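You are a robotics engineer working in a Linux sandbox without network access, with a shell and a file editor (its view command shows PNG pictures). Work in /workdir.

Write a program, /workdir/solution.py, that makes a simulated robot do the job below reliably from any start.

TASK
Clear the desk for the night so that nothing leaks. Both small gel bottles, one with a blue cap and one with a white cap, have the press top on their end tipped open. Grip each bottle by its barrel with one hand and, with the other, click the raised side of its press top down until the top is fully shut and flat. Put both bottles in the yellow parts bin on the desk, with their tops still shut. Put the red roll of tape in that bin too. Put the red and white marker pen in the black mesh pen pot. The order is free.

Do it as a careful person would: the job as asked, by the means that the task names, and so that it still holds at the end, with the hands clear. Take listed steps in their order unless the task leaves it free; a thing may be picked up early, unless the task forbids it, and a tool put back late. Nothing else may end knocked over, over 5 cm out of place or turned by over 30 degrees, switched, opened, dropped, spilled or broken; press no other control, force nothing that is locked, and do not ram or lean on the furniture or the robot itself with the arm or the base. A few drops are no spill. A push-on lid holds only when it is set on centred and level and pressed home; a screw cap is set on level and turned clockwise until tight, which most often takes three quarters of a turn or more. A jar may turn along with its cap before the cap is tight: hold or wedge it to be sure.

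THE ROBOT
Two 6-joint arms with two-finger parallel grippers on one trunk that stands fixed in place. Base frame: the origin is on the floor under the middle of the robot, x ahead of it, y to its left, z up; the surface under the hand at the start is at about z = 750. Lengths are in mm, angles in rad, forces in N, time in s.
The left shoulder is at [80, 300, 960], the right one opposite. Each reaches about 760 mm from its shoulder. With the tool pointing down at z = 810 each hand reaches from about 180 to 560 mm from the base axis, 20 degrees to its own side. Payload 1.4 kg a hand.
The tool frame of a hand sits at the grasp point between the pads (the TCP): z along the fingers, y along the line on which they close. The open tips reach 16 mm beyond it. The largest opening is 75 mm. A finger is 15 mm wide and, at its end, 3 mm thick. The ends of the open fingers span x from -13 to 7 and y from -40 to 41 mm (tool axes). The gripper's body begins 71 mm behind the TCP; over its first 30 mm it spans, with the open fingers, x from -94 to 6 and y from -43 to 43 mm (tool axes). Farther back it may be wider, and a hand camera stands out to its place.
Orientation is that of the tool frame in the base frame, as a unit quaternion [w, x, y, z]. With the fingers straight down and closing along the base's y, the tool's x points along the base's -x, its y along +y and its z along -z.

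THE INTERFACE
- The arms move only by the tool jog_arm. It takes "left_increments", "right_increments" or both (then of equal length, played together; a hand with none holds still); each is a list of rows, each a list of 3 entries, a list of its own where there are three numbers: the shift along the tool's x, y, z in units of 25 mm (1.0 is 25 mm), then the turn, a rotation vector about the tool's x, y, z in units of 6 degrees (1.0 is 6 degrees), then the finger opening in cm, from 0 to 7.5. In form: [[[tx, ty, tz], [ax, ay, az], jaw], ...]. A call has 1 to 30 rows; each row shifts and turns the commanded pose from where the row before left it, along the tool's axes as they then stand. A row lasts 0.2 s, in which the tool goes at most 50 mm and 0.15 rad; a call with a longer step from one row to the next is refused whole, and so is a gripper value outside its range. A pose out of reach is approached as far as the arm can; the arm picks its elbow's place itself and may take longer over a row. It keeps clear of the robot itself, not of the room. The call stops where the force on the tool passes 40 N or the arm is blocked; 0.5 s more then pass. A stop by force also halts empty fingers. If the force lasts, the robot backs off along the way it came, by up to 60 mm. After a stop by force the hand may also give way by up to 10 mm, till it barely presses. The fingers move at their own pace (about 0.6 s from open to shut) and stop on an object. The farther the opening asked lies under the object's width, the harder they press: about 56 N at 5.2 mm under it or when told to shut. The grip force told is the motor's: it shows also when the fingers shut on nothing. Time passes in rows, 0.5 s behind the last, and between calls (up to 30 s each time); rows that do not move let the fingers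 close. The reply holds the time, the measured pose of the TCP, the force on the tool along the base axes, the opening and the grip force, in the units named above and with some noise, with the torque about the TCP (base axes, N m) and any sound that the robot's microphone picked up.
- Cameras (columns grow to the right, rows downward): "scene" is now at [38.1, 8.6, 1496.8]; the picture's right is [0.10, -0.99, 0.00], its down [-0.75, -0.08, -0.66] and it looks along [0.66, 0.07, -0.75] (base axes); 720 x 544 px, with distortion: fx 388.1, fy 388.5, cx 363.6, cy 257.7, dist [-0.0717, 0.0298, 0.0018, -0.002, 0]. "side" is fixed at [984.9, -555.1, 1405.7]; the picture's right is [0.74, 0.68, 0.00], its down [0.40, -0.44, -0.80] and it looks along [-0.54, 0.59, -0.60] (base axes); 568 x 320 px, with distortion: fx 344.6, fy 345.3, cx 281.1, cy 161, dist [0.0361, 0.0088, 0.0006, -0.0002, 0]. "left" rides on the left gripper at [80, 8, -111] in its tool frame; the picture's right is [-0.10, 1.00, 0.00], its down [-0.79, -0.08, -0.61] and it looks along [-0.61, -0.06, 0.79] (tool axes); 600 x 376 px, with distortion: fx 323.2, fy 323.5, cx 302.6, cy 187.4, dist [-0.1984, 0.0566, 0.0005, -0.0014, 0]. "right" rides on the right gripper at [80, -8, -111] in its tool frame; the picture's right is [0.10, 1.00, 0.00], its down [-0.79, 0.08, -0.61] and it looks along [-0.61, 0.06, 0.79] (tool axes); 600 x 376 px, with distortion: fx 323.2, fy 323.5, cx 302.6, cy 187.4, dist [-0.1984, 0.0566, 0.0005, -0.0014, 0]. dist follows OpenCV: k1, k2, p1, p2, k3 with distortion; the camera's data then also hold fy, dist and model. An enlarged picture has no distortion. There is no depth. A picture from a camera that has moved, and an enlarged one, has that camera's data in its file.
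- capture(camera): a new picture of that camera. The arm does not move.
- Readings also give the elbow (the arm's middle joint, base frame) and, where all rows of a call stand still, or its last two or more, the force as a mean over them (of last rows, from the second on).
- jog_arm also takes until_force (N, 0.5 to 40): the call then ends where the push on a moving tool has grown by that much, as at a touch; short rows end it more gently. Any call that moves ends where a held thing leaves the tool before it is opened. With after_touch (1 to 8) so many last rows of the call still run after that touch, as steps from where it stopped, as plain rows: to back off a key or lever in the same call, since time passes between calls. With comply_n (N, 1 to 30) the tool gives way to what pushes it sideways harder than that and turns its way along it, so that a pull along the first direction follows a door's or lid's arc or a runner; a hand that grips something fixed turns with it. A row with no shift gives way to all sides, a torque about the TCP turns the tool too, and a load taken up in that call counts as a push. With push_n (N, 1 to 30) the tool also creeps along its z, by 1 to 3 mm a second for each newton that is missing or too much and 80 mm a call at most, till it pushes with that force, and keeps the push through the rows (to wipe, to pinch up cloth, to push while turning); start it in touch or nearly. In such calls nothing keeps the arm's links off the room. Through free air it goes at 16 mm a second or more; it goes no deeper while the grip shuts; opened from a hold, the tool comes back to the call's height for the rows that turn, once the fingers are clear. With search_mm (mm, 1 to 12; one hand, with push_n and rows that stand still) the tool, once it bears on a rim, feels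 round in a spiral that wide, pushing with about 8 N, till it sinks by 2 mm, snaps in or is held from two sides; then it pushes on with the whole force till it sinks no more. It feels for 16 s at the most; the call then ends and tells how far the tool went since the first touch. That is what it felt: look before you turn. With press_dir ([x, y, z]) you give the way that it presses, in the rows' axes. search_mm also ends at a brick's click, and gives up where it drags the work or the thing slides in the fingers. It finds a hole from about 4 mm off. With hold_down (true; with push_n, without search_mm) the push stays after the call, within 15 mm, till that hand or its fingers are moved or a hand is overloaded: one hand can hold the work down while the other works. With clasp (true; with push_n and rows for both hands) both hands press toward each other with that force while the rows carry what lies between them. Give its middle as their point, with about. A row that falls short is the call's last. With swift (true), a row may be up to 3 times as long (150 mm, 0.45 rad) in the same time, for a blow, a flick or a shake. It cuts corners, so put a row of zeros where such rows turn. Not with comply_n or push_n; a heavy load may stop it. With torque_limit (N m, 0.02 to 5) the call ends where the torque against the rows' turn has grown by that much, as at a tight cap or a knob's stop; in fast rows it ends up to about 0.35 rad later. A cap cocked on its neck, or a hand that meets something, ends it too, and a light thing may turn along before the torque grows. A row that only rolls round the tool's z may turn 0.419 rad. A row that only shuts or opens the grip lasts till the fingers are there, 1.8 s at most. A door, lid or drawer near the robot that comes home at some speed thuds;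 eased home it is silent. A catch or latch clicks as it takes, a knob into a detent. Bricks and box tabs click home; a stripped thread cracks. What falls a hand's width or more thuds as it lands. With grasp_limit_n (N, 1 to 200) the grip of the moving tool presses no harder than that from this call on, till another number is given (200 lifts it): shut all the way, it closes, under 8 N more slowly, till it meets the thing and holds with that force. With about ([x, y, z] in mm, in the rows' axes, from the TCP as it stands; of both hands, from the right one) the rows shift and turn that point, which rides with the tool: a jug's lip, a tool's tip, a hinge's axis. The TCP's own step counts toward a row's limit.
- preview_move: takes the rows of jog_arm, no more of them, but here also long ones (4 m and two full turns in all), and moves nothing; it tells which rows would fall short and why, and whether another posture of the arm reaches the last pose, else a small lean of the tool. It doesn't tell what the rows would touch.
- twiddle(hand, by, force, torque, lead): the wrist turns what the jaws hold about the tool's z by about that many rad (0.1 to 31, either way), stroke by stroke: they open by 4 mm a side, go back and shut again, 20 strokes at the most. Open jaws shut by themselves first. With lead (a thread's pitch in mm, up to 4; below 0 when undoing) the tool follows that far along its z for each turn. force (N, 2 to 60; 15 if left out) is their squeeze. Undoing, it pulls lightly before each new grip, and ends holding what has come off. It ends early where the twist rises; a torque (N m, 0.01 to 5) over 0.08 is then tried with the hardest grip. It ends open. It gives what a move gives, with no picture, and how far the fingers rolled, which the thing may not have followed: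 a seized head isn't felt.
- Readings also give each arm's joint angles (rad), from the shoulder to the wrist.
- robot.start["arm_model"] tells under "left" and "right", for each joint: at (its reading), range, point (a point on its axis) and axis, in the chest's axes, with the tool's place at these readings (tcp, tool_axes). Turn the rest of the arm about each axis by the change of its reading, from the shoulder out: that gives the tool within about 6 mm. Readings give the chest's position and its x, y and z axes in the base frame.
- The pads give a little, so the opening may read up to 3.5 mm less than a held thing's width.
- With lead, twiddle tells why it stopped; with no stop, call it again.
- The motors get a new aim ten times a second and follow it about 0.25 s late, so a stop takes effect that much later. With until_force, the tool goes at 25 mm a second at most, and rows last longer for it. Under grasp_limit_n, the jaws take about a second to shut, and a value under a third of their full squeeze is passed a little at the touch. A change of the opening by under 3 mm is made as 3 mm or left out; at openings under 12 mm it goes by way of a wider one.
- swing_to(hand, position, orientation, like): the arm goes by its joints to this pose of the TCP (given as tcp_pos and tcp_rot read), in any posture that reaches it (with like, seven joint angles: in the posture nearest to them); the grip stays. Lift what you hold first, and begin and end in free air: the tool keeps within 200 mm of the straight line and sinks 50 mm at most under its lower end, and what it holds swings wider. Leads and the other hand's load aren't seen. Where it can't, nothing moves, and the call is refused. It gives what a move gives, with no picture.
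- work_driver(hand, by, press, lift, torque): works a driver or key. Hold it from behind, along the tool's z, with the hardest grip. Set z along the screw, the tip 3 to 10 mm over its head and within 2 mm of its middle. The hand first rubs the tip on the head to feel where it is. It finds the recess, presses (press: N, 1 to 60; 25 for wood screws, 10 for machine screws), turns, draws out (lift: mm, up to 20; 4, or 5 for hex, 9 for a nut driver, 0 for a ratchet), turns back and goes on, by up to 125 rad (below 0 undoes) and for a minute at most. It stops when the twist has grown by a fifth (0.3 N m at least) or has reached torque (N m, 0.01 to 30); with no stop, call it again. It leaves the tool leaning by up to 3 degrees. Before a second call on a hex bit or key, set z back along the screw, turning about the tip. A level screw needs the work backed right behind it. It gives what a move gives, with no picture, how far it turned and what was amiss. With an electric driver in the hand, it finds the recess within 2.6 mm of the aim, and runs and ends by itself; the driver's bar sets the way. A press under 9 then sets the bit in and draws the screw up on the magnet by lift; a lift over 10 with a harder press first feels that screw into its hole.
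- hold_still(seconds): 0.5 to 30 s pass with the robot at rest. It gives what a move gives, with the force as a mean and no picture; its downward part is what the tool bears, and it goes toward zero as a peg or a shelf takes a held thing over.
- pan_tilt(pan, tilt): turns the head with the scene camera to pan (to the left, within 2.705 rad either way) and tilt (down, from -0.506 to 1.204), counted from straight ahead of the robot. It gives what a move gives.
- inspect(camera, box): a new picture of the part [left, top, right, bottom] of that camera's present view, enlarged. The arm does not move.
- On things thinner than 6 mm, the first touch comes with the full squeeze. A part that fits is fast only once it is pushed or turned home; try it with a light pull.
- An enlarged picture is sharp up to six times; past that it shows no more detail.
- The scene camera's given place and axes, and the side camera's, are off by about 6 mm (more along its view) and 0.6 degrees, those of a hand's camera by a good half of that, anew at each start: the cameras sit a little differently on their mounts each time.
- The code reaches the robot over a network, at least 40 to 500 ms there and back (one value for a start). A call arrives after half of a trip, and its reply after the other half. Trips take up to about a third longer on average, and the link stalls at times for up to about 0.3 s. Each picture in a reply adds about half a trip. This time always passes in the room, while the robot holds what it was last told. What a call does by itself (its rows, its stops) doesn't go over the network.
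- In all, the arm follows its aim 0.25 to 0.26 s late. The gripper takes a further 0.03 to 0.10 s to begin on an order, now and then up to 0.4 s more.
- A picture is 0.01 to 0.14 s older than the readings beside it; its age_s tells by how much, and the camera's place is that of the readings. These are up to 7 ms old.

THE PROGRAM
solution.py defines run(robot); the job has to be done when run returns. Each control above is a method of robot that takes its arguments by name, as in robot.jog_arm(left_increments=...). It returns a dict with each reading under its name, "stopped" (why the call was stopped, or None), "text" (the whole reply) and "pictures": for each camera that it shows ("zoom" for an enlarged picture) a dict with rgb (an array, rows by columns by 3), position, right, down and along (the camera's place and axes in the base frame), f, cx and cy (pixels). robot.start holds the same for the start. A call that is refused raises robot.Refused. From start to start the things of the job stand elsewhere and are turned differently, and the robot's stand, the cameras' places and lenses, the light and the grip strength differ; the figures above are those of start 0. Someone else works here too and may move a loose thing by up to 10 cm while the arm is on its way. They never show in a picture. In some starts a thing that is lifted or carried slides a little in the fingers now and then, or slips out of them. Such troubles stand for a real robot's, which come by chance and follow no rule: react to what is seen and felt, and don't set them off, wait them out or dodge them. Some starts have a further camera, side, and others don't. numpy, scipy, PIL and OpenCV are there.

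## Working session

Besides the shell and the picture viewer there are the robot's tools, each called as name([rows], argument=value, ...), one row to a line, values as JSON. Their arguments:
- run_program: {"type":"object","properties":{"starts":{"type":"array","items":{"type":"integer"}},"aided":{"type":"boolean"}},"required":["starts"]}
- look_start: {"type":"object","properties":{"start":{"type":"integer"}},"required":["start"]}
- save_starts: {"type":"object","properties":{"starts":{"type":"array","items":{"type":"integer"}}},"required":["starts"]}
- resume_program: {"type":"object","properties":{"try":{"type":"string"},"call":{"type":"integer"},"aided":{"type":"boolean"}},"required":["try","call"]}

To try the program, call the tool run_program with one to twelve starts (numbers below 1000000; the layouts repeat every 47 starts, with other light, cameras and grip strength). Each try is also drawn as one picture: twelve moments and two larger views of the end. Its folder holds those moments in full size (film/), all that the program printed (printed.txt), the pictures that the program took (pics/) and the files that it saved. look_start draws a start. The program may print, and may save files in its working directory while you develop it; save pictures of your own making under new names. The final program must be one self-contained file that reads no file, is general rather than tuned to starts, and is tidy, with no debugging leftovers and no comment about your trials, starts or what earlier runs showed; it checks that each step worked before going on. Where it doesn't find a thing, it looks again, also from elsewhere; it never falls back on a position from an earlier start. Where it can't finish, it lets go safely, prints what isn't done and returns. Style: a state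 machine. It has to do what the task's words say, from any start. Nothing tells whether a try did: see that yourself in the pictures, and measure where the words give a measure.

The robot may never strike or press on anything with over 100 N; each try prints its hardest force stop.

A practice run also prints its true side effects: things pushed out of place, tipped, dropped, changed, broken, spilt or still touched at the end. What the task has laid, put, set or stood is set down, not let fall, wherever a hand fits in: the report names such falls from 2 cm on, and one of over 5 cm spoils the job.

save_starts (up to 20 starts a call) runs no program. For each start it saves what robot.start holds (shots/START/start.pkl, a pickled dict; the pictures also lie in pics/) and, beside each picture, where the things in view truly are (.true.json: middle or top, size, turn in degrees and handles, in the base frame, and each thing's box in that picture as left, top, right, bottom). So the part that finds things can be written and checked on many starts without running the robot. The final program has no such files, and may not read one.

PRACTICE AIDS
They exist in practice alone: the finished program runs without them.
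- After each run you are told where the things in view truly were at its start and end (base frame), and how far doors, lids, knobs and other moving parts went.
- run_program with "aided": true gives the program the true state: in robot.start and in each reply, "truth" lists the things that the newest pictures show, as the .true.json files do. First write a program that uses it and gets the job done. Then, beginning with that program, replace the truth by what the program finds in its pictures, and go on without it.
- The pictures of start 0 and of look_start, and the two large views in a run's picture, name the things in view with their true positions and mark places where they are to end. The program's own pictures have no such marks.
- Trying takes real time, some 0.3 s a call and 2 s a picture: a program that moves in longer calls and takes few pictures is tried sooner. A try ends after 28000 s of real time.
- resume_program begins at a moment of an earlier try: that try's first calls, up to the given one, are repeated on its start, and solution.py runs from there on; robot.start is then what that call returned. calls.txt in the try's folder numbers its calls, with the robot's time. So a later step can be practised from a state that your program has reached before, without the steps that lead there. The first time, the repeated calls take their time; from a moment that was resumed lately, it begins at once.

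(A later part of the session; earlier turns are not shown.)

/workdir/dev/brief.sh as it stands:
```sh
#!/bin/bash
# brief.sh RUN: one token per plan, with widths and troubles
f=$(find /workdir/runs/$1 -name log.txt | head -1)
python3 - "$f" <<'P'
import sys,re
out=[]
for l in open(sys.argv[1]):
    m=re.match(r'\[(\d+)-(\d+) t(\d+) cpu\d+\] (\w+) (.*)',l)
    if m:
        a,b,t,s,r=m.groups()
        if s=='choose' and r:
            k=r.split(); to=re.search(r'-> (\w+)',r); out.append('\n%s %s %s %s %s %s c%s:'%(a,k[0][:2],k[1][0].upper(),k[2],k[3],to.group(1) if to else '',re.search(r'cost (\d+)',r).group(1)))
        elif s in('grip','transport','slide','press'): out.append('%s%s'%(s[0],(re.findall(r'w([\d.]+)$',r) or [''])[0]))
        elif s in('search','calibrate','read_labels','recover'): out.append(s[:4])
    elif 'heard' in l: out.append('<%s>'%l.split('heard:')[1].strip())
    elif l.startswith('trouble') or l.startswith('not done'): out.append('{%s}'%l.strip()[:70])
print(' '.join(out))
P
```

run_program(starts=[14,16,18,20,21,23,24,35,43,44,19,45], aided=true)

```text
start 14: the program ran to its end; ended at 740 s after 391 calls; force stops 0; side effects: none; picture: runs/036_start14/film.png
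truly, at the start (base frame, mm): hand gel bottle middle [684.0, -195.0, 794.0], turned -54.0 degrees; blue press top middle [684.0, -195.0, 850.0], turned to 20.0 degrees (shut 0.0, open 20.0); parts bin middle [711.0, 65.0, 812.0], turned -6.0 degrees; nearly empty gel bottle middle [469.0, -21.0, 794.0], turned -149.0 degrees; white press top middle [469.0, -20.0, 850.0], turned to 20.0 degrees (shut 0.0, open 20.0); insulating tape middle [431.0, 93.0, 759.0], turned 88.0 degrees; marker pen middle [580.0, -83.0, 759.0], turned -47.0 degrees; pen pot middle [404.0, 221.0, 799.0], turned 139.0 degrees; rechargeable battery middle [359.0, 400.0, 778.0], turned 140.0 degrees; rechargeable battery middle [385.0, 426.0, 778.0], turned 29.0 degrees; large steel washer middle [506.0, 293.0, 752.0], turned -45.0 degrees; rechargeable battery middle [334.0, 426.0, 778.0], turned 103.0 degrees; rechargeable battery middle [359.0, 451.0, 778.0], turned -8.0 degrees; battery rack middle [346.0, 438.0, 761.0], turned -45.0 degrees; rechargeable battery middle [308.0, 451.0, 778.0], turned 66.0 degrees; rechargeable battery middle [334.0, 477.0, 778.0], turned -45.0 degrees
truly, at the end (base frame, mm): hand gel bottle middle [714.0, 70.0, 798.0], turned -170.0 degrees; blue press top middle [714.0, 70.0, 854.0], turned to 0.0 degrees (shut 0.0, open 20.0); parts bin middle [707.0, 60.0, 812.0], turned -6.0 degrees; nearly empty gel bottle middle [718.0, 138.0, 798.0], turned -107.0 degrees; white press top middle [718.0, 138.0, 854.0], turned to 0.0 degrees (shut 0.0, open 20.0); insulating tape middle [697.0, 1.0, 763.0], turned -141.0 degrees; marker pen middle [405.0, 226.0, 821.0], turned 81.0 degrees; pen pot middle [404.0, 221.0, 799.0], turned 139.0 degrees; rechargeable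 battery middle [359.0, 400.0, 778.0], turned 140.0 degrees; rechargeable battery middle [385.0, 426.0, 778.0], turned 29.0 degrees; rechargeable battery middle [334.0, 426.0, 778.0], turned 103.0 degrees; rechargeable battery middle [359.0, 451.0, 778.0], turned -8.0 degrees; rechargeable battery middle [308.0, 451.0, 778.0], turned 66.0 degrees; test button middle [442.0, 491.0, 786.0], slid to -0.0 (shut 0.0, open 2.0); rechargeable battery middle [334.0, 477.0, 778.0], turned -45.0 degrees; battery tester lid middle [478.0, 527.0, 806.0], turned to -0.0 degrees (shut 0.0, open 125.0)
truly, parts that move: blue press top turns from 0 (shut) to 20 (open) degrees: 20 at the start, -0 to 20 on the way, 0 at the end; white press top turns from 0 (shut) to 20 (open) degrees: 20 at the start, -0 to 20 on the way, 0 at the end; test button slides from 0 (shut) to 2 (open) mm: -0 at the start, -0 to -0 on the way, -0 at the end; battery tester lid turns from 0 (shut) to 125 (open) degrees: -0 at the start, -0 to -0 on the way, -0 at the end
calls 391 pictures 53 clock 738.7

start 16: the program ran to its end; ended at 576 s after 330 calls; force stops 0; side effects: none; picture: runs/036_start16/film.png
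truly, at the start (base frame, mm): hand gel bottle middle [431.0, -203.0, 794.0], turned 95.0 degrees; blue press top middle [431.0, -203.0, 850.0], turned to 20.0 degrees (shut 0.0, open 20.0); parts bin middle [803.0, -111.0, 812.0], turned -82.0 degrees; nearly empty gel bottle middle [410.0, 93.0, 794.0], turned 116.0 degrees; white press top middle [410.0, 93.0, 850.0], turned to 20.0 degrees (shut 0.0, open 20.0); insulating tape middle [418.0, 224.0, 759.0], turned -73.0 degrees; marker pen middle [361.0, 7.0, 759.0], turned 8.0 degrees; pen pot middle [516.0, 16.0, 799.0], turned 46.0 degrees; gel bottle cap middle [431.0, -203.0, 836.0], turned 95.0 degrees; rechargeable battery middle [487.0, 379.0, 778.0], turned 95.0 degrees; rechargeable battery middle [487.0, 415.0, 778.0], turned 58.0 degrees; rechargeable battery middle [523.0, 379.0, 778.0], turned -16.0 degrees; battery rack middle [505.0, 415.0, 761.0], turned -90.0 degrees; rechargeable battery middle [487.0, 451.0, 778.0], turned 21.0 degrees; white gel bottle cap middle [410.0, 93.0, 836.0], turned 116.0 degrees; rechargeable battery middle [523.0, 451.0, 778.0], turned -90.0 degrees
truly, at the end (base frame, mm): hand gel bottle middle [799.0, -113.0, 798.0], turned 13.0 degrees; blue press top middle [799.0, -113.0, 854.0], turned to 0.0 degrees (shut 0.0, open 20.0); parts bin middle [800.0, -115.0, 812.0], turned -81.0 degrees; nearly empty gel bottle middle [860.0, -101.0, 798.0], turned -159.0 degrees; white press top middle [860.0, -101.0, 854.0], turned to 0.0 degrees (shut 0.0, open 20.0); insulating tape middle [741.0, -141.0, 763.0], turned -131.0 degrees; marker pen middle [535.0, 11.0, 821.0], turned -9.0 degrees; pen pot middle [538.0, 12.0, 799.0], turned 46.0 degrees; rechargeable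 battery middle [487.0, 415.0, 778.0], turned 58.0 degrees; rechargeable battery middle [487.0, 379.0, 778.0], turned 95.0 degrees; rechargeable battery middle [487.0, 451.0, 778.0], turned 21.0 degrees; rechargeable battery middle [523.0, 415.0, 778.0], turned -53.0 degrees; rechargeable battery middle [523.0, 379.0, 778.0], turned -16.0 degrees; rechargeable battery middle [523.0, 451.0, 778.0], turned -90.0 degrees; battery rack middle [505.0, 415.0, 761.0], turned -90.0 degrees; test button middle [610.0, 385.0, 786.0], slid to -0.0 (shut 0.0, open 2.0)
truly, parts that move: blue press top turns from 0 (shut) to 20 (open) degrees: 20 at the start, -0 to 20 on the way, 0 at the end; white press top turns from 0 (shut) to 20 (open) degrees: 20 at the start, -0 to 20 on the way, 0 at the end; test button slides from 0 (shut) to 2 (open) mm: -0 at the start, -0 to -0 on the way, -0 at the end; battery tester lid turns from 0 (shut) to 125 (open) degrees: -0 at the start, -0 to -0 on the way, -0 at the end; battery charger lid turns from 0 (shut) to 125 (open) degrees: -0 at the start, -0 to -0 on the way, -0 at the end; front thumb screw turns from 0 (shut) to 720 (open) degrees: 0 at the start, 0 to 0 on the way, 0 at the end; back thumb screw turns from 0 (shut) to 720 (open) degrees: 0 at the start, 0 to 0 on the way, 0 at the end; parts scale tare button slides from 0 (shut) to 2 (open) mm: -0 at the start, -0 to -0 on the way, -0 at the end
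calls 330 pictures 50 clock 573.9

start 18: the program ran to its end; ended at 729 s after 417 calls; force stops 0; side effects: none; picture: runs/036_start18/film.png
truly, at the start (base frame, mm): hand gel bottle middle [317.0, -174.0, 794.0], turned -20.0 degrees; blue press top middle [317.0, -174.0, 850.0], turned to 20.0 degrees (shut 0.0, open 20.0); parts bin middle [758.0, -132.0, 812.0], turned -67.0 degrees; nearly empty gel bottle middle [336.0, 80.0, 794.0], turned -135.0 degrees; white press top middle [336.0, 80.0, 850.0], turned to 20.0 degrees (shut 0.0, open 20.0); insulating tape middle [458.0, 184.0, 759.0], turned 144.0 degrees; marker pen middle [452.0, -229.0, 759.0], turned -74.0 degrees; pen pot middle [602.0, 62.0, 799.0], turned 87.0 degrees; gel bottle cap middle [317.0, -174.0, 836.0], turned -20.0 degrees; rechargeable battery middle [537.0, 329.0, 778.0], turned 95.0 degrees; rechargeable battery middle [537.0, 365.0, 778.0], turned 58.0 degrees; rechargeable battery middle [537.0, 401.0, 778.0], turned 21.0 degrees; rechargeable battery middle [573.0, 329.0, 778.0], turned -16.0 degrees; battery rack middle [555.0, 365.0, 761.0], turned -90.0 degrees; rechargeable battery middle [573.0, 365.0, 778.0], turned -53.0 degrees; rechargeable battery middle [573.0, 401.0, 778.0], turned -90.0 degrees
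truly, at the end (base frame, mm): hand gel bottle middle [807.0, -117.0, 798.0], turned 3.0 degrees; blue press top middle [807.0, -117.0, 854.0], turned to 0.0 degrees (shut 0.0, open 20.0); parts bin middle [758.0, -132.0, 812.0], turned -67.0 degrees; nearly empty gel bottle middle [688.0, -188.0, 798.0], turned 161.0 degrees; white press top middle [688.0, -188.0, 854.0], turned to 0.0 degrees (shut 0.0, open 20.0); insulating tape middle [724.0, -150.0, 763.0], turned 95.0 degrees; marker pen middle [609.0, 103.0, 821.0], turned 37.0 degrees; pen pot middle [608.0, 102.0, 799.0], turned 89.0 degrees; rechargeable battery middle [537.0, 401.0, 778.0], turned 21.0 degrees; rechargeable battery middle [537.0, 365.0, 778.0], turned 58.0 degrees; rechargeable battery middle [537.0, 329.0, 778.0], turned 95.0 degrees; rechargeable battery middle [573.0, 401.0, 778.0], turned -90.0 degrees; rechargeable battery middle [573.0, 365.0, 778.0], turned -53.0 degrees; battery rack middle [555.0, 365.0, 761.0], turned -90.0 degrees; rechargeable battery middle [573.0, 329.0, 778.0], turned -16.0 degrees; circuit board middle [555.0, 545.0, 757.0], turned -90.0 degrees
truly, parts that move: blue press top turns from 0 (shut) to 20 (open) degrees: 20 at the start, -0 to 20 on the way, 0 at the end; white press top turns from 0 (shut) to 20 (open) degrees: 20 at the start, -0 to 20 on the way, 0 at the end; test button slides from 0 (shut) to 2 (open) mm: -0 at the start, -0 to -0 on the way, -0 at the end; battery tester lid turns from 0 (shut) to 125 (open) degrees: -0 at the start, -0 to -0 on the way, -0 at the end
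trouble: the right arm was stopped: stopped in row 5 (right hand): the held thing left the tool; the commanded pose is now the measured one
calls 417 pictures 73 clock 727.2

start 20: the program ran to its end; ended at 563 s after 379 calls; force stops 0; side effects: none; picture: runs/036_start20/film.png
truly, at the start (base frame, mm): hand gel bottle middle [634.0, -199.0, 794.0], turned -10.0 degrees; blue press top middle [634.0, -200.0, 850.0], turned to 20.0 degrees (shut 0.0, open 20.0); parts bin middle [798.0, 247.0, 812.0], turned -52.0 degrees; nearly empty gel bottle middle [404.0, 16.0, 794.0], turned 58.0 degrees; white press top middle [405.0, 15.0, 850.0], turned to 20.0 degrees (shut 0.0, open 20.0); insulating tape middle [386.0, 153.0, 759.0], turned 18.0 degrees; marker pen middle [629.0, -92.0, 759.0], turned 24.0 degrees; pen pot middle [601.0, 315.0, 799.0], turned 128.0 degrees; rechargeable battery middle [314.0, 355.0, 778.0], turned 29.0 degrees; rechargeable battery middle [289.0, 330.0, 778.0], turned 140.0 degrees; test button middle [371.0, 421.0, 786.0], slid to -0.0 (shut 0.0, open 2.0); rechargeable battery middle [288.0, 380.0, 778.0], turned -8.0 degrees; battery tester lid middle [407.0, 457.0, 806.0], turned to -0.0 degrees (shut 0.0, open 125.0); rechargeable battery middle [263.0, 355.0, 778.0], turned 103.0 degrees; battery tester middle [394.0, 443.0, 779.0], turned -45.0 degrees; battery rack middle [276.0, 368.0, 761.0], turned -45.0 degrees
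truly, at the end (base frame, mm): hand gel bottle middle [801.0, 216.0, 798.0], turned -150.0 degrees; blue press top middle [801.0, 216.0, 854.0], turned to 0.0 degrees (shut 0.0, open 20.0); parts bin middle [800.0, 227.0, 812.0], turned -54.0 degrees; nearly empty gel bottle middle [750.0, 152.0, 798.0], turned 157.0 degrees; white press top middle [750.0, 152.0, 854.0], turned to 0.0 degrees (shut 0.0, open 20.0); insulating tape middle [746.0, 207.0, 763.0], turned 105.0 degrees; marker pen middle [606.0, 331.0, 820.0], turned 57.0 degrees; pen pot middle [601.0, 316.0, 799.0], turned 128.0 degrees; battery tester lid middle [407.0, 457.0, 806.0], turned to -0.0 degrees (shut 0.0, open 125.0); test button middle [371.0, 421.0, 786.0], slid to -0.0 (shut 0.0, open 2.0); rechargeable battery middle [314.0, 355.0, 778.0], turned 29.0 degrees; battery tester middle [394.0, 443.0, 779.0], turned -45.0 degrees; rechargeable battery middle [288.0, 380.0, 778.0], turned -8.0 degrees; battery charger lid middle [309.0, 542.0, 807.0], turned to -0.0 degrees (shut 0.0, open 125.0); rechargeable battery middle [289.0, 330.0, 778.0], turned 140.0 degrees; rechargeable battery middle [263.0, 406.0, 778.0], turned -45.0 degrees
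truly, parts that move: blue press top turns from 0 (shut) to 20 (open) degrees: 20 at the start, -0 to 20 on the way, 0 at the end; white press top turns from 0 (shut) to 20 (open) degrees: 20 at the start, -0 to 20 on the way, 0 at the end; test button slides from 0 (shut) to 2 (open) mm: -0 at the start, -0 to -0 on the way, -0 at the end; battery tester lid turns from 0 (shut) to 125 (open) degrees: -0 at the start, -0 to -0 on the way, -0 at the end; battery charger lid turns from 0 (shut) to 125 (open) degrees: -0 at the start, -0 to -0 on the way, -0 at the end
trouble: the left hand does not hold the tape
calls 379 pictures 54 clock 561.7

start 21: the program ran to its end; ended at 943 s after 450 calls; force stops 0; side effects: none; picture: runs/036_start21/film.png
truly, at the start (base frame, mm): hand gel bottle middle [542.0, -157.0, 794.0], turned -33.0 degrees; blue press top middle [542.0, -157.0, 850.0], turned to 20.0 degrees (shut 0.0, open 20.0); parts bin middle [786.0, 138.0, 812.0], turned -38.0 degrees; nearly empty gel bottle middle [313.0, 121.0, 794.0], turned 88.0 degrees; white press top middle [313.0, 121.0, 850.0], turned to 20.0 degrees (shut 0.0, open 20.0); insulating tape middle [207.0, 269.0, 759.0], turned -51.0 degrees; marker pen middle [605.0, -63.0, 759.0], turned 136.0 degrees; pen pot middle [392.0, 276.0, 799.0], turned -159.0 degrees; rechargeable battery middle [359.0, 400.0, 778.0], turned 140.0 degrees; rechargeable battery middle [385.0, 426.0, 778.0], turned 29.0 degrees; rechargeable battery middle [334.0, 426.0, 778.0], turned 103.0 degrees; rechargeable battery middle [359.0, 451.0, 778.0], turned -8.0 degrees; battery rack middle [346.0, 438.0, 761.0], turned -45.0 degrees; white gel bottle cap middle [313.0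, 121.0, 836.0], turned 88.0 degrees; rechargeable battery middle [308.0, 451.0, 778.0], turned 66.0 degrees; gel bottle cap middle [542.0, -157.0, 836.0], turned -33.0 degrees
truly, at the end (base frame, mm): hand gel bottle middle [819.0, 180.0, 798.0], turned 58.0 degrees; blue press top middle [819.0, 180.0, 854.0], turned to 0.0 degrees (shut 0.0, open 20.0); parts bin middle [774.0, 128.0, 812.0], turned -44.0 degrees; nearly empty gel bottle middle [777.0, 122.0, 798.0], turned -142.0 degrees; white press top middle [777.0, 122.0, 854.0], turned to 0.0 degrees (shut 0.0, open 20.0); insulating tape middle [721.0, 85.0, 763.0], turned -37.0 degrees; marker pen middle [385.0, 291.0, 821.0], turned 45.0 degrees; pen pot middle [384.0, 291.0, 799.0], turned -160.0 degrees; rechargeable battery middle [359.0, 400.0, 778.0], turned 140.0 degrees; rechargeable battery middle [385.0, 426.0, 778.0], turned 29.0 degrees; rechargeable battery middle [334.0, 426.0, 778.0], turned 103.0 degrees; rechargeable battery middle [359.0, 451.0, 778.0], turned -8.0 degrees; rechargeable battery middle [308.0, 451.0, 778.0], turned 66.0 degrees; rechargeable battery middle [334.0, 477.0, 778.0], turned -45.0 degrees; test button middle [442.0, 491.0, 786.0], slid to -0.0 (shut 0.0, open 2.0); battery tester lid middle [478.0, 527.0, 806.0], turned to -0.0 degrees (shut 0.0, open 125.0)
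truly, parts that move: blue press top turns from 0 (shut) to 20 (open) degrees: 20 at the start, -0 to 20 on the way, 0 at the end; white press top turns from 0 (shut) to 20 (open) degrees: 20 at the start, -0 to 20 on the way, 0 at the end; test button slides from 0 (shut) to 2 (open) mm: -0 at the start, -0 to -0 on the way, -0 at the end; battery tester lid turns from 0 (shut) to 125 (open) degrees: -0 at the start, -0 to -0 on the way, -0 at the end
calls 450 pictures 68 clock 941.3

start 23: the program ran to its end; ended at 687 s after 418 calls; force stops 0; side effects: none; picture: runs/036_start23/film.png
truly, at the start (base frame, mm): hand gel bottle middle [692.0, -3.0, 794.0], turned -94.0 degrees; blue press top middle [691.0, -3.0, 850.0], turned to 20.0 degrees (shut 0.0, open 20.0); parts bin middle [808.0, 187.0, 812.0], turned -41.0 degrees; nearly empty gel bottle middle [375.0, 84.0, 794.0], turned -106.0 degrees; white press top middle [375.0, 84.0, 850.0], turned to 20.0 degrees (shut 0.0, open 20.0); insulating tape middle [339.0, 310.0, 759.0], turned 44.0 degrees; marker pen middle [523.0, 58.0, 759.0], turned -28.0 degrees; pen pot middle [578.0, 235.0, 799.0], turned -84.0 degrees; rechargeable battery middle [430.0, 400.0, 778.0], turned 140.0 degrees; rechargeable battery middle [404.0, 426.0, 778.0], turned 103.0 degrees; rechargeable battery middle [455.0, 426.0, 778.0], turned 29.0 degrees; rechargeable battery middle [379.0, 451.0, 778.0], turned 66.0 degrees; battery rack middle [417.0, 438.0, 761.0], turned -45.0 degrees; rechargeable battery middle [430.0, 451.0, 778.0], turned -8.0 degrees; rechargeable battery middle [404.0, 477.0, 778.0], turned -45.0 degrees; white gel bottle cap middle [375.0, 84.0, 836.0], turned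 -106.0 degrees
truly, at the end (base frame, mm): hand gel bottle middle [806.0, 169.0, 798.0], turned 51.0 degrees; blue press top middle [806.0, 169.0, 854.0], turned to 0.0 degrees (shut 0.0, open 20.0); parts bin middle [805.0, 167.0, 812.0], turned -47.0 degrees; nearly empty gel bottle middle [727.0, 127.0, 798.0], turned -92.0 degrees; white press top middle [727.0, 127.0, 854.0], turned to 0.0 degrees (shut 0.0, open 20.0); insulating tape middle [794.0, 115.0, 763.0], turned 145.0 degrees; marker pen middle [591.0, 221.0, 821.0], turned -133.0 degrees; pen pot middle [578.0, 235.0, 799.0], turned -84.0 degrees; rechargeable battery middle [404.0, 426.0, 778.0], turned 103.0 degrees; rechargeable battery middle [430.0, 400.0, 778.0], turned 140.0 degrees; rechargeable battery middle [379.0, 451.0, 778.0], turned 66.0 degrees; rechargeable battery middle [430.0, 451.0, 778.0], turned -8.0 degrees; rechargeable battery middle [455.0, 426.0, 778.0], turned 29.0 degrees; rechargeable battery middle [404.0, 477.0, 778.0], turned -45.0 degrees; battery rack middle [417.0, 438.0, 761.0], turned -45.0 degrees; test button middle [513.0, 491.0, 786.0], slid to -0.0 (shut 0.0, open 2.0)
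truly, parts that move: blue press top turns from 0 (shut) to 20 (open) degrees: 20 at the start, -0 to 20 on the way, 0 at the end; white press top turns from 0 (shut) to 20 (open) degrees: 20 at the start, -0 to 20 on the way, 0 at the end; test button slides from 0 (shut) to 2 (open) mm: -0 at the start, -0 to -0 on the way, -0 at the end; battery tester lid turns from 0 (shut) to 125 (open) degrees: -0 at the start, -0 to -0 on the way, -0 at the end
trouble: the blue bottle slid in the left hand
trouble: the left arm was stopped: stopped (left hand): the held thing left the tool; the commanded pose is now the measured one
calls 418 pictures 62 clock 686.5

start 24: the program ran to its end; ended at 728 s after 348 calls; force stops 0; side effects: old gel bottle was dropped, not set down; gel bottle was dropped, not set down; picture: runs/036_start24/film.png
truly, at the start (base frame, mm): hand gel bottle middle [445.0, -192.0, 794.0], turned -52.0 degrees; blue press top middle [445.0, -192.0, 850.0], turned to 20.0 degrees (shut 0.0, open 20.0); parts bin middle [715.0, -52.0, 812.0], turned 97.0 degrees; nearly empty gel bottle middle [575.0, 80.0, 794.0], turned -127.0 degrees; white press top middle [575.0, 80.0, 850.0], turned to 20.0 degrees (shut 0.0, open 20.0); insulating tape middle [416.0, 347.0, 759.0], turned -7.0 degrees; marker pen middle [496.0, -36.0, 759.0], turned 99.0 degrees; pen pot middle [666.0, 169.0, 799.0], turned 179.0 degrees; gel bottle cap middle [445.0, -192.0, 836.0], turned -52.0 degrees; white gel bottle cap middle [575.0, 80.0, 836.0], turned -127.0 degrees; parts scale middle [580.0, -555.0, 759.0], turned -90.0 degrees; parts scale tare button middle [494.0, -610.0, 769.0], slid to -0.0 (shut 0.0, open 2.0); battery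 rack middle [705.0, 515.0, 761.0], turned -90.0 degrees; large steel washer middle [777.0, 300.0, 752.0], turned -90.0 degrees; video adapter middle [802.0, -385.0, 759.0], turned 0.0 degrees; monitor lead plug middle [802.0, -440.0, 758.0], turned 0.0 degrees
truly, at the end (base frame, mm): hand gel bottle middle [370.0, 142.0, 44.0], turned -51.0 degrees; blue press top middle [370.0, 142.0, 100.0], turned to 20.0 degrees (shut 0.0, open 20.0); parts bin middle [713.0, -49.0, 812.0], turned 98.0 degrees; nearly empty gel bottle middle [359.0, 187.0, 44.0], turned 101.0 degrees; white press top middle [359.0, 187.0, 100.0], turned to 20.0 degrees (shut 0.0, open 20.0); insulating tape middle [788.0, -51.0, 763.0], turned 70.0 degrees; marker pen middle [665.0, 174.0, 821.0], turned 24.0 degrees; pen pot middle [666.0, 169.0, 799.0], turned 179.0 degrees; parts scale tare button middle [494.0, -610.0, 769.0], slid to -0.0 (shut 0.0, open 2.0); parts scale middle [580.0, -555.0, 759.0], turned -90.0 degrees; rechargeable battery middle [687.0, 479.0, 778.0], turned 95.0 degrees; rechargeable battery middle [687.0, 515.0, 778.0], turned 58.0 degrees; rechargeable battery middle [687.0, 551.0, 778.0], turned 21.0 degrees
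truly, parts that move: blue press top turns from 0 (shut) to 20 (open) degrees: 20 at the start, 20 to 20 on the way, 20 at the end; white press top turns from 0 (shut) to 20 (open) degrees: 20 at the start, 20 to 20 on the way, 20 at the end; parts scale tare button slides from 0 (shut) to 2 (open) mm: -0 at the start, -0 to -0 on the way, -0 at the end; front thumb screw turns from 0 (shut) to 720 (open) degrees: 0 at the start, 0 to 0 on the way, 0 at the end; test button slides from 0 (shut) to 2 (open) mm: -0 at the start, -0 to -0 on the way, -0 at the end; battery tester lid turns from 0 (shut) to 125 (open) degrees: -0 at the start, -0 to -0 on the way, -0 at the end
not done: shut the blue bottle
not done: shut the white bottle
not done: put the blue bottle away
not done: put the white bottle away
calls 348 pictures 77 clock 726.9

start 35: the program ran to its end; ended at 450 s after 316 calls; force stops 0; side effects: none; picture: runs/036_start35/film.png
truly, at the start (base frame, mm): hand gel bottle middle [768.0, -198.0, 794.0], turned 12.0 degrees; blue press top middle [768.0, -198.0, 850.0], turned to 20.0 degrees (shut 0.0, open 20.0); parts bin middle [689.0, 24.0, 812.0], turned -45.0 degrees; nearly empty gel bottle middle [433.0, -91.0, 794.0], turned 54.0 degrees; white press top middle [434.0, -91.0, 850.0], turned to 20.0 degrees (shut 0.0, open 20.0); insulating tape middle [292.0, 155.0, 759.0], turned -126.0 degrees; marker pen middle [517.0, -185.0, 759.0], turned 121.0 degrees; pen pot middle [513.0, 42.0, 799.0], turned 149.0 degrees; rechargeable battery middle [359.0, 330.0, 778.0], turned 140.0 degrees; rechargeable battery middle [385.0, 355.0, 778.0], turned 29.0 degrees; rechargeable battery middle [334.0, 355.0, 778.0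], turned 103.0 degrees; rechargeable battery middle [359.0, 380.0, 778.0], turned -8.0 degrees; battery rack middle [346.0, 368.0, 761.0], turned -45.0 degrees; rechargeable battery middle [308.0, 380.0, 778.0], turned 66.0 degrees; test button middle [442.0, 421.0, 786.0], slid to -0.0 (shut 0.0, open 2.0); rechargeable battery middle [334.0, 406.0, 778.0], turned -45.0 degrees
truly, at the end (base frame, mm): hand gel bottle middle [703.0, 25.0, 798.0], turned 147.0 degrees; blue press top middle [703.0, 25.0, 854.0], turned to 0.0 degrees (shut 0.0, open 20.0); parts bin middle [689.0, 24.0, 812.0], turned -45.0 degrees; nearly empty gel bottle middle [615.0, -23.0, 798.0], turned 76.0 degrees; white press top middle [615.0, -23.0, 854.0], turned to 0.0 degrees (shut 0.0, open 20.0); insulating tape middle [668.0, -29.0, 763.0], turned 155.0 degrees; marker pen middle [515.0, 63.0, 821.0], turned 45.0 degrees; pen pot middle [517.0, 65.0, 799.0], turned 151.0 degrees; battery tester lid middle [478.0, 457.0, 806.0], turned to -0.0 degrees (shut 0.0, open 125.0); test button middle [442.0, 421.0, 786.0], slid to -0.0 (shut 0.0, open 2.0); rechargeable battery middle [359.0, 380.0, 778.0], turned -8.0 degrees; rechargeable battery middle [334.0, 406.0, 778.0], turned -45.0 degrees; rechargeable battery middle [385.0, 355.0, 778.0], turned 29.0 degrees; rechargeable battery middle [334.0, 355.0, 778.0], turned 103.0 degrees; battery charger lid middle [380.0, 542.0, 807.0], turned to -0.0 degrees (shut 0.0, open 125.0); rechargeable battery middle [308.0, 380.0, 778.0], turned 66.0 degrees
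truly, parts that move: blue press top turns from 0 (shut) to 20 (open) degrees: 20 at the start, -0 to 20 on the way, 0 at the end; white press top turns from 0 (shut) to 20 (open) degrees: 20 at the start, -0 to 20 on the way, 0 at the end; test button slides from 0 (shut) to 2 (open) mm: -0 at the start, -0 to -0 on the way, -0 at the end; battery tester lid turns from 0 (shut) to 125 (open) degrees: -0 at the start, -0 to -0 on the way, -0 at the end; battery charger lid turns from 0 (shut) to 125 (open) degrees: -0 at the start, -0 to -0 on the way, -0 at the end
calls 316 pictures 51 clock 449.2

start 43: the program ran to its end; ended at 926 s after 602 calls; force stops 0; side effects: none; picture: runs/036_start43/film.png
truly, at the start (base frame, mm): hand gel bottle middle [722.0, -159.0, 794.0], turned -114.0 degrees; blue press top middle [722.0, -159.0, 850.0], turned to 20.0 degrees (shut 0.0, open 20.0); parts bin middle [803.0, 146.0, 812.0], turned -12.0 degrees; nearly empty gel bottle middle [564.0, 16.0, 794.0], turned 60.0 degrees; white press top middle [564.0, 15.0, 850.0], turned to 20.0 degrees (shut 0.0, open 20.0); insulating tape middle [458.0, 76.0, 759.0], turned -120.0 degrees; marker pen middle [623.0, -97.0, 759.0], turned 7.0 degrees; pen pot middle [656.0, 260.0, 799.0], turned 37.0 degrees; rechargeable battery middle [359.0, 330.0, 778.0], turned 140.0 degrees; rechargeable battery middle [385.0, 355.0, 778.0], turned 29.0 degrees; rechargeable battery middle [334.0, 355.0, 778.0], turned 103.0 degrees; rechargeable battery middle [359.0, 380.0, 778.0], turned -8.0 degrees; battery rack middle [346.0, 368.0, 761.0], turned -45.0 degrees; rechargeable battery middle [308.0, 380.0, 778.0], turned 66.0 degrees; test button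 middle [442.0, 421.0, 786.0], slid to -0.0 (shut 0.0, open 2.0); rechargeable battery middle [334.0, 406.0, 778.0], turned -45.0 degrees
truly, at the end (base frame, mm): hand gel bottle middle [788.0, 128.0, 798.0], turned -1.0 degrees; blue press top middle [788.0, 128.0, 854.0], turned to 0.0 degrees (shut 0.0, open 20.0); parts bin middle [780.0, 119.0, 812.0], turned -32.0 degrees; nearly empty gel bottle middle [830.0, 196.0, 766.0], turned -129.0 degrees; white press top middle [787.0, 230.0, 766.0], turned to 0.0 degrees (shut 0.0, open 20.0); insulating tape middle [749.0, 78.0, 763.0], turned -2.0 degrees; marker pen middle [574.0, 296.0, 821.0], turned -70.0 degrees; pen pot middle [588.0, 296.0, 799.0], turned 37.0 degrees; battery tester lid middle [478.0, 457.0, 806.0], turned to -0.0 degrees (shut 0.0, open 125.0); test button middle [442.0, 421.0, 786.0], slid to -0.0 (shut 0.0, open 2.0); rechargeable battery middle [359.0, 380.0, 778.0], turned -8.0 degrees; rechargeable battery middle [385.0, 355.0, 778.0], turned 29.0 degrees; rechargeable battery middle [334.0, 406.0, 778.0], turned -45.0 degrees; rechargeable battery middle [334.0, 355.0, 778.0], turned 103.0 degrees; battery charger lid middle [380.0, 542.0, 807.0], turned to -0.0 degrees (shut 0.0, open 125.0); rechargeable battery middle [359.0, 330.0, 778.0], turned 140.0 degrees
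truly, parts that move: blue press top turns from 0 (shut) to 20 (open) degrees: 20 at the start, -0 to 20 on the way, 0 at the end; white press top turns from 0 (shut) to 20 (open) degrees: 20 at the start, -0 to 20 on the way, 0 at the end; test button slides from 0 (shut) to 2 (open) mm: -0 at the start, -0 to -0 on the way, -0 at the end; battery tester lid turns from 0 (shut) to 125 (open) degrees: -0 at the start, -0 to -0 on the way, -0 at the end; battery charger lid turns from 0 (shut) to 125 (open) degrees: -0 at the start, -0 to -0 on the way, -0 at the end
trouble: the right arm was stopped: stopped in row 4 (right hand): the held thing left the tool; the commanded pose is now the measured one
calls 602 pictures 84 clock 926.2

start 44: the program ran to its end; ended at 469 s after 332 calls; force stops 0; side effects: none; picture: runs/036_start44/film.png
truly, at the start (base frame, mm): hand gel bottle middle [536.0, -76.0, 794.0], turned -93.0 degrees; blue press top middle [536.0, -76.0, 850.0], turned to 20.0 degrees (shut 0.0, open 20.0); parts bin middle [812.0, 174.0, 812.0], turned -123.0 degrees; nearly empty gel bottle middle [435.0, -18.0, 794.0], turned 86.0 degrees; white press top middle [435.0, -18.0, 850.0], turned to 20.0 degrees (shut 0.0, open 20.0); insulating tape middle [395.0, 248.0, 759.0], turned 141.0 degrees; marker pen middle [623.0, -32.0, 759.0], turned 87.0 degrees; pen pot middle [575.0, 100.0, 799.0], turned -44.0 degrees; rechargeable battery middle [395.0, 365.0, 778.0], turned 140.0 degrees; rechargeable battery middle [369.0, 390.0, 778.0], turned 103.0 degrees; rechargeable battery middle [420.0, 390.0, 778.0], turned 29.0 degrees; rechargeable battery middle [395.0, 416.0, 778.0], turned -8.0 degrees; battery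 rack middle [382.0, 403.0, 761.0], turned -45.0 degrees; rechargeable battery middle [344.0, 416.0, 778.0], turned 66.0 degrees; rechargeable battery middle [369.0, 441.0, 778.0], turned -45.0 degrees; test button middle [477.0, 456.0, 786.0], slid to -0.0 (shut 0.0, open 2.0)
truly, at the end (base frame, mm): hand gel bottle middle [814.0, 181.0, 798.0], turned -26.0 degrees; blue press top middle [814.0, 181.0, 854.0], turned to 0.0 degrees (shut 0.0, open 20.0); parts bin middle [813.0, 181.0, 812.0], turned -120.0 degrees; nearly empty gel bottle middle [758.0, 257.0, 798.0], turned -134.0 degrees; white press top middle [758.0, 257.0, 854.0], turned to 0.0 degrees (shut 0.0, open 20.0); insulating tape middle [761.0, 201.0, 763.0], turned 144.0 degrees; marker pen middle [565.0, 106.0, 821.0], turned -36.0 degrees; pen pot middle [575.0, 100.0, 799.0], turned -44.0 degrees; rechargeable battery middle [369.0, 390.0, 778.0], turned 103.0 degrees; rechargeable battery middle [395.0, 416.0, 778.0], turned -8.0 degrees; rechargeable battery middle [395.0, 365.0, 778.0], turned 140.0 degrees; rechargeable battery middle [344.0, 416.0, 778.0], turned 66.0 degrees; rechargeable battery middle [420.0, 390.0, 778.0], turned 29.0 degrees; rechargeable battery middle [369.0, 441.0, 778.0], turned -45.0 degrees; test button middle [477.0, 456.0, 786.0], slid to -0.0 (shut 0.0, open 2.0); battery rack middle [382.0, 403.0, 761.0], turned -45.0 degrees
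truly, parts that move: blue press top turns from 0 (shut) to 20 (open) degrees: 20 at the start, 0 to 20 on the way, 0 at the end; white press top turns from 0 (shut) to 20 (open) degrees: 20 at the start, -0 to 20 on the way, 0 at the end; test button slides from 0 (shut) to 2 (open) mm: -0 at the start, -0 to -0 on the way, -0 at the end; battery tester lid turns from 0 (shut) to 125 (open) degrees: -0 at the start, -0 to -0 on the way, -0 at the end
trouble: the white bottle slid in the left hand
trouble: the right arm was stopped: stopped in row 6 (right hand): the held thing left the tool; the commanded pose is now the measured one
calls 332 pictures 50 clock 468.5

start 19: the program ran to its end; ended at 681 s after 385 calls; force stops 0; side effects: big washer was pushed out of place; picture: runs/036_start19/film.png
truly, at the start (base frame, mm): hand gel bottle middle [676.0, -65.0, 794.0], turned 139.0 degrees; blue press top middle [676.0, -65.0, 850.0], turned to 20.0 degrees (shut 0.0, open 20.0); parts bin middle [808.0, 345.0, 812.0], turned 178.0 degrees; nearly empty gel bottle middle [542.0, 58.0, 794.0], turned 49.0 degrees; white press top middle [542.0, 58.0, 850.0], turned to 20.0 degrees (shut 0.0, open 20.0); insulating tape middle [334.0, 206.0, 759.0], turned 167.0 degrees; marker pen middle [646.0, 24.0, 759.0], turned -125.0 degrees; pen pot middle [592.0, 238.0, 799.0], turned -112.0 degrees; rechargeable battery middle [324.0, 436.0, 778.0], turned 140.0 degrees; rechargeable battery middle [349.0, 461.0, 778.0], turned 29.0 degrees; rechargeable battery middle [298.0, 461.0, 778.0], turned 103.0 degrees; rechargeable battery middle [324.0, 486.0, 778.0], turned -8.0 degrees; battery rack middle [311.0, 474.0, 761.0], turned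 -45.0 degrees; test button middle [407.0, 527.0, 786.0], slid to -0.0 (shut 0.0, open 2.0); battery tester middle [429.0, 549.0, 779.0], turned -45.0 degrees; battery tester lid middle [443.0, 563.0, 806.0], turned to -0.0 degrees (shut 0.0, open 125.0)
truly, at the end (base frame, mm): hand gel bottle middle [838.0, 431.0, 798.0], turned 10.0 degrees; blue press top middle [838.0, 431.0, 854.0], turned to 0.0 degrees (shut 0.0, open 20.0); parts bin middle [804.0, 354.0, 812.0], turned 171.0 degrees; nearly empty gel bottle middle [809.0, 309.0, 798.0], turned -16.0 degrees; white press top middle [809.0, 309.0, 854.0], turned to 0.0 degrees (shut 0.0, open 20.0); insulating tape middle [793.0, 388.0, 763.0], turned -149.0 degrees; marker pen middle [588.0, 237.0, 821.0], turned -67.0 degrees; pen pot middle [590.0, 238.0, 799.0], turned -110.0 degrees; rechargeable battery middle [324.0, 436.0, 778.0], turned 140.0 degrees; rechargeable battery middle [349.0, 461.0, 778.0], turned 29.0 degrees; rechargeable battery middle [298.0, 461.0, 778.0], turned 103.0 degrees; rechargeable battery middle [324.0, 486.0, 778.0], turned -8.0 degrees; test button middle [407.0, 527.0, 786.0], slid to -0.0 (shut 0.0, open 2.0); battery tester lid middle [443.0, 563.0, 806.0], turned to -0.0 degrees (shut 0.0, open 125.0); rechargeable battery middle [273.0, 486.0, 778.0], turned 66.0 degrees; rechargeable battery middle [298.0, 512.0, 778.0], turned -45.0 degrees
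truly, parts that move: blue press top turns from 0 (shut) to 20 (open) degrees: 20 at the start, -0 to 20 on the way, 0 at the end; white press top turns from 0 (shut) to 20 (open) degrees: 20 at the start, -0 to 20 on the way, 0 at the end; test button slides from 0 (shut) to 2 (open) mm: -0 at the start, -0 to -0 on the way, -0 at the end; battery tester lid turns from 0 (shut) to 125 (open) degrees: -0 at the start, -0 to -0 on the way, -0 at the end
trouble: the white bottle slid in the left hand
calls 385 pictures 51 clock 680.1

start 45: the program ran to its end; ended at 871 s after 451 calls; force stops 0; side effects: none; picture: runs/036_start45/film.png
truly, at the start (base frame, mm): hand gel bottle middle [722.0, -103.0, 794.0], turned 99.0 degrees; blue press top middle [722.0, -103.0, 850.0], turned to 20.0 degrees (shut 0.0, open 20.0); parts bin middle [728.0, 160.0, 812.0], turned 10.0 degrees; nearly empty gel bottle middle [614.0, -41.0, 794.0], turned 32.0 degrees; white press top middle [614.0, -41.0, 850.0], turned to 20.0 degrees (shut 0.0, open 20.0); insulating tape middle [494.0, 142.0, 759.0], turned 124.0 degrees; marker pen middle [665.0, 0.0, 759.0], turned -45.0 degrees; pen pot middle [561.0, 354.0, 799.0], turned 156.0 degrees; rechargeable battery middle [395.0, 365.0, 778.0], turned 140.0 degrees; rechargeable battery middle [369.0, 390.0, 778.0], turned 103.0 degrees; rechargeable battery middle [420.0, 390.0, 778.0], turned 29.0 degrees; rechargeable battery middle [395.0, 416.0, 778.0], turned -8.0 degrees; battery rack middle [382.0, 403.0, 761.0], turned -45.0 degrees; rechargeable battery middle [344.0, 416.0, 778.0], turned 66.0 degrees; rechargeable battery middle [369.0, 441.0, 778.0], turned -45.0 degrees; test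 button middle [477.0, 456.0, 786.0], slid to -0.0 (shut 0.0, open 2.0)
truly, at the end (base frame, mm): hand gel bottle middle [730.0, 200.0, 798.0], turned 174.0 degrees; blue press top middle [730.0, 200.0, 854.0], turned to 0.0 degrees (shut 0.0, open 20.0); parts bin middle [736.0, 158.0, 812.0], turned 12.0 degrees; nearly empty gel bottle middle [767.0, 81.0, 798.0], turned -173.0 degrees; white press top middle [767.0, 81.0, 854.0], turned to 0.0 degrees (shut 0.0, open 20.0); insulating tape middle [736.0, 135.0, 763.0], turned -74.0 degrees; marker pen middle [554.0, 348.0, 821.0], turned 67.0 degrees; pen pot middle [561.0, 354.0, 799.0], turned 156.0 degrees; rechargeable battery middle [369.0, 390.0, 778.0], turned 103.0 degrees; rechargeable battery middle [395.0, 416.0, 778.0], turned -8.0 degrees; rechargeable battery middle [395.0, 365.0, 778.0], turned 140.0 degrees; rechargeable battery middle [344.0, 416.0, 778.0], turned 66.0 degrees; rechargeable battery middle [420.0, 390.0, 778.0], turned 29.0 degrees; rechargeable battery middle [369.0, 441.0, 778.0], turned -45.0 degrees; test button middle [477.0, 456.0, 786.0], slid to -0.0 (shut 0.0, open 2.0); battery rack middle [382.0, 403.0, 761.0], turned -45.0 degrees
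truly, parts that move: blue press top turns from 0 (shut) to 20 (open) degrees: 20 at the start, -0 to 20 on the way, 0 at the end; white press top turns from 0 (shut) to 20 (open) degrees: 20 at the start, -0 to 20 on the way, 0 at the end; test button slides from 0 (shut) to 2 (open) mm: -0 at the start, -0 to -0 on the way, -0 at the end; battery tester lid turns from 0 (shut) to 125 (open) degrees: -0 at the start, -0 to -0 on the way, -0 at the end
calls 451 pictures 60 clock 869.7
```

```bash
cd /workdir; for s in 24 19 43 18; do echo "== $s"; ./dev/brief.sh 036_start$s | cut -c1-170; done
```

```text
== 24
cali cali 
28 Sl R rim bin  c64: g2.5 s29.5 
52 Mo L wall tape OnDesk c135: g15.1 t15.1 
80 Mo R wall tape InBin c83: g16.0 t16.0 
117 Sl R rim bin  c47: g2.7 s29.7 
141 Mo L barrel white OnDesk c114: g25.0 t25.2 <thud> sear 
176 Mo R barrel blue OnDesk c59: g24.8 t24.8 <thud> sear sear sear 
310 Mo R shaft marker InPot c31: g15.8 t15.8 {not done: shut the blue bottle} {not done: shut the white bottle} {not done: put the blue bottle away} {not done: put the wh
== 19
cali cali 
26 Sl L rim bin  c323: g2.6 s29.6 
49 Mo L wall tape InBin c174: g15.2 t15.2 
82 Mo L barrel white OnDesk c75: g24.4 t24.4 
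112 St L faces white  c38: g24.4 <click> p24.4 
147 Mo L barrel white InBin c62: g24.1 t22.2 {trouble: the white bottle slid in the left hand} reco 
165 Mo L cap white InBin c48: t22.2 
187 Mo R barrel blue OnDesk c80: g25.2 t25.2 
218 St L faces blue  c55: g25.2 <click> p25.2 
255 Mo L barrel blue InBin c117: g24.1 t24.1 
296 Sl L rim bin  c176: g2.6 s29.6 
320 Mo R shaft marker OnDesk c89: g18.9 t18.9 
353 Mo L shaft marker InPot c34: g19.2 t19.2
== 43
cali cali 
26 Sl L rim pot  c48: 
35 Sl L rim bin  c59: g2.8 s29.8 
58 Mo L wall tape InBin c85: g15.2 t15.2 
96 Mo R barrel white OnDesk c62: g24.0 t24.0 
125 St R faces white  c25: g24.4 <click> p24.4 
160 Mo L barrel white InBin c53: g24.4 t24.0 
199 Mo R barrel blue OnDesk c142: g24.8 t0.0 {trouble: the right arm was stopped: stopped in row 4 (right hand): the} reco sear read 
233 Mo R barrel blue OnDesk c122: g24.6 t24.6 
268 St L faces blue  c72: g25.4 <click> p25.4 
305 Mo L barrel blue InBin c38: g24.8 t24.8 
340 Sl R rim bin  c261: g5.0 s30.0 
362 Sl R rim bin  c216: g7.2 s30.2 
388 Sl R rim bin  c206: g5.8 s29.6 
415 Sl R rim bin  c203: g5.2 s30.4 
439 Sl R rim bin  c200: g5.2 s30.4 
465 Sl R rim bin  c200: g6.2 s30.0 
492 Sl R rim bin  c199: g5.6 s29.6 
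516 Sl R rim bin  c197: g5.4 s30.4 
540 Sl R rim bin  c198: g3.0 s29.6 
564 Mo L shaft marker InPot c63: g16.0 t16.0
== 18
cali cali 
27 Mo R wall tape InBin c111: g15.4 t15.4 
62 St L faces white  c45: g24.3 <click> p24.3 
100 Mo R barrel white InBin c53: g24.3 t0.0 {trouble: the right arm was stopped: stopped in row 5 (right hand): the} reco sear read 
125 Mo R barrel white InBin c50: g24.1 t23.9 
164 St R faces blue  c124: g25.3 <click> p25.3 
202 Sl R rim bin  c9: g2.9 s29.8 
225 Sl R rim bin  c9: g2.5 s30.2 
249 Mo R barrel blue OnDesk c81: g24.9 t24.1 
277 Mo R barrel blue InBin c30: read read 
292 Mo R barrel blue InBin c30: read read 
307 Mo R barrel blue InBin c29: g24.1 t24.1 
348 Sl R rim bin  c18: g2.9 s29.8 
372 Mo R shaft marker InPot c25: g16.0 t16.0 
392 Mo R shaft marker InPot c4: t16.0
```

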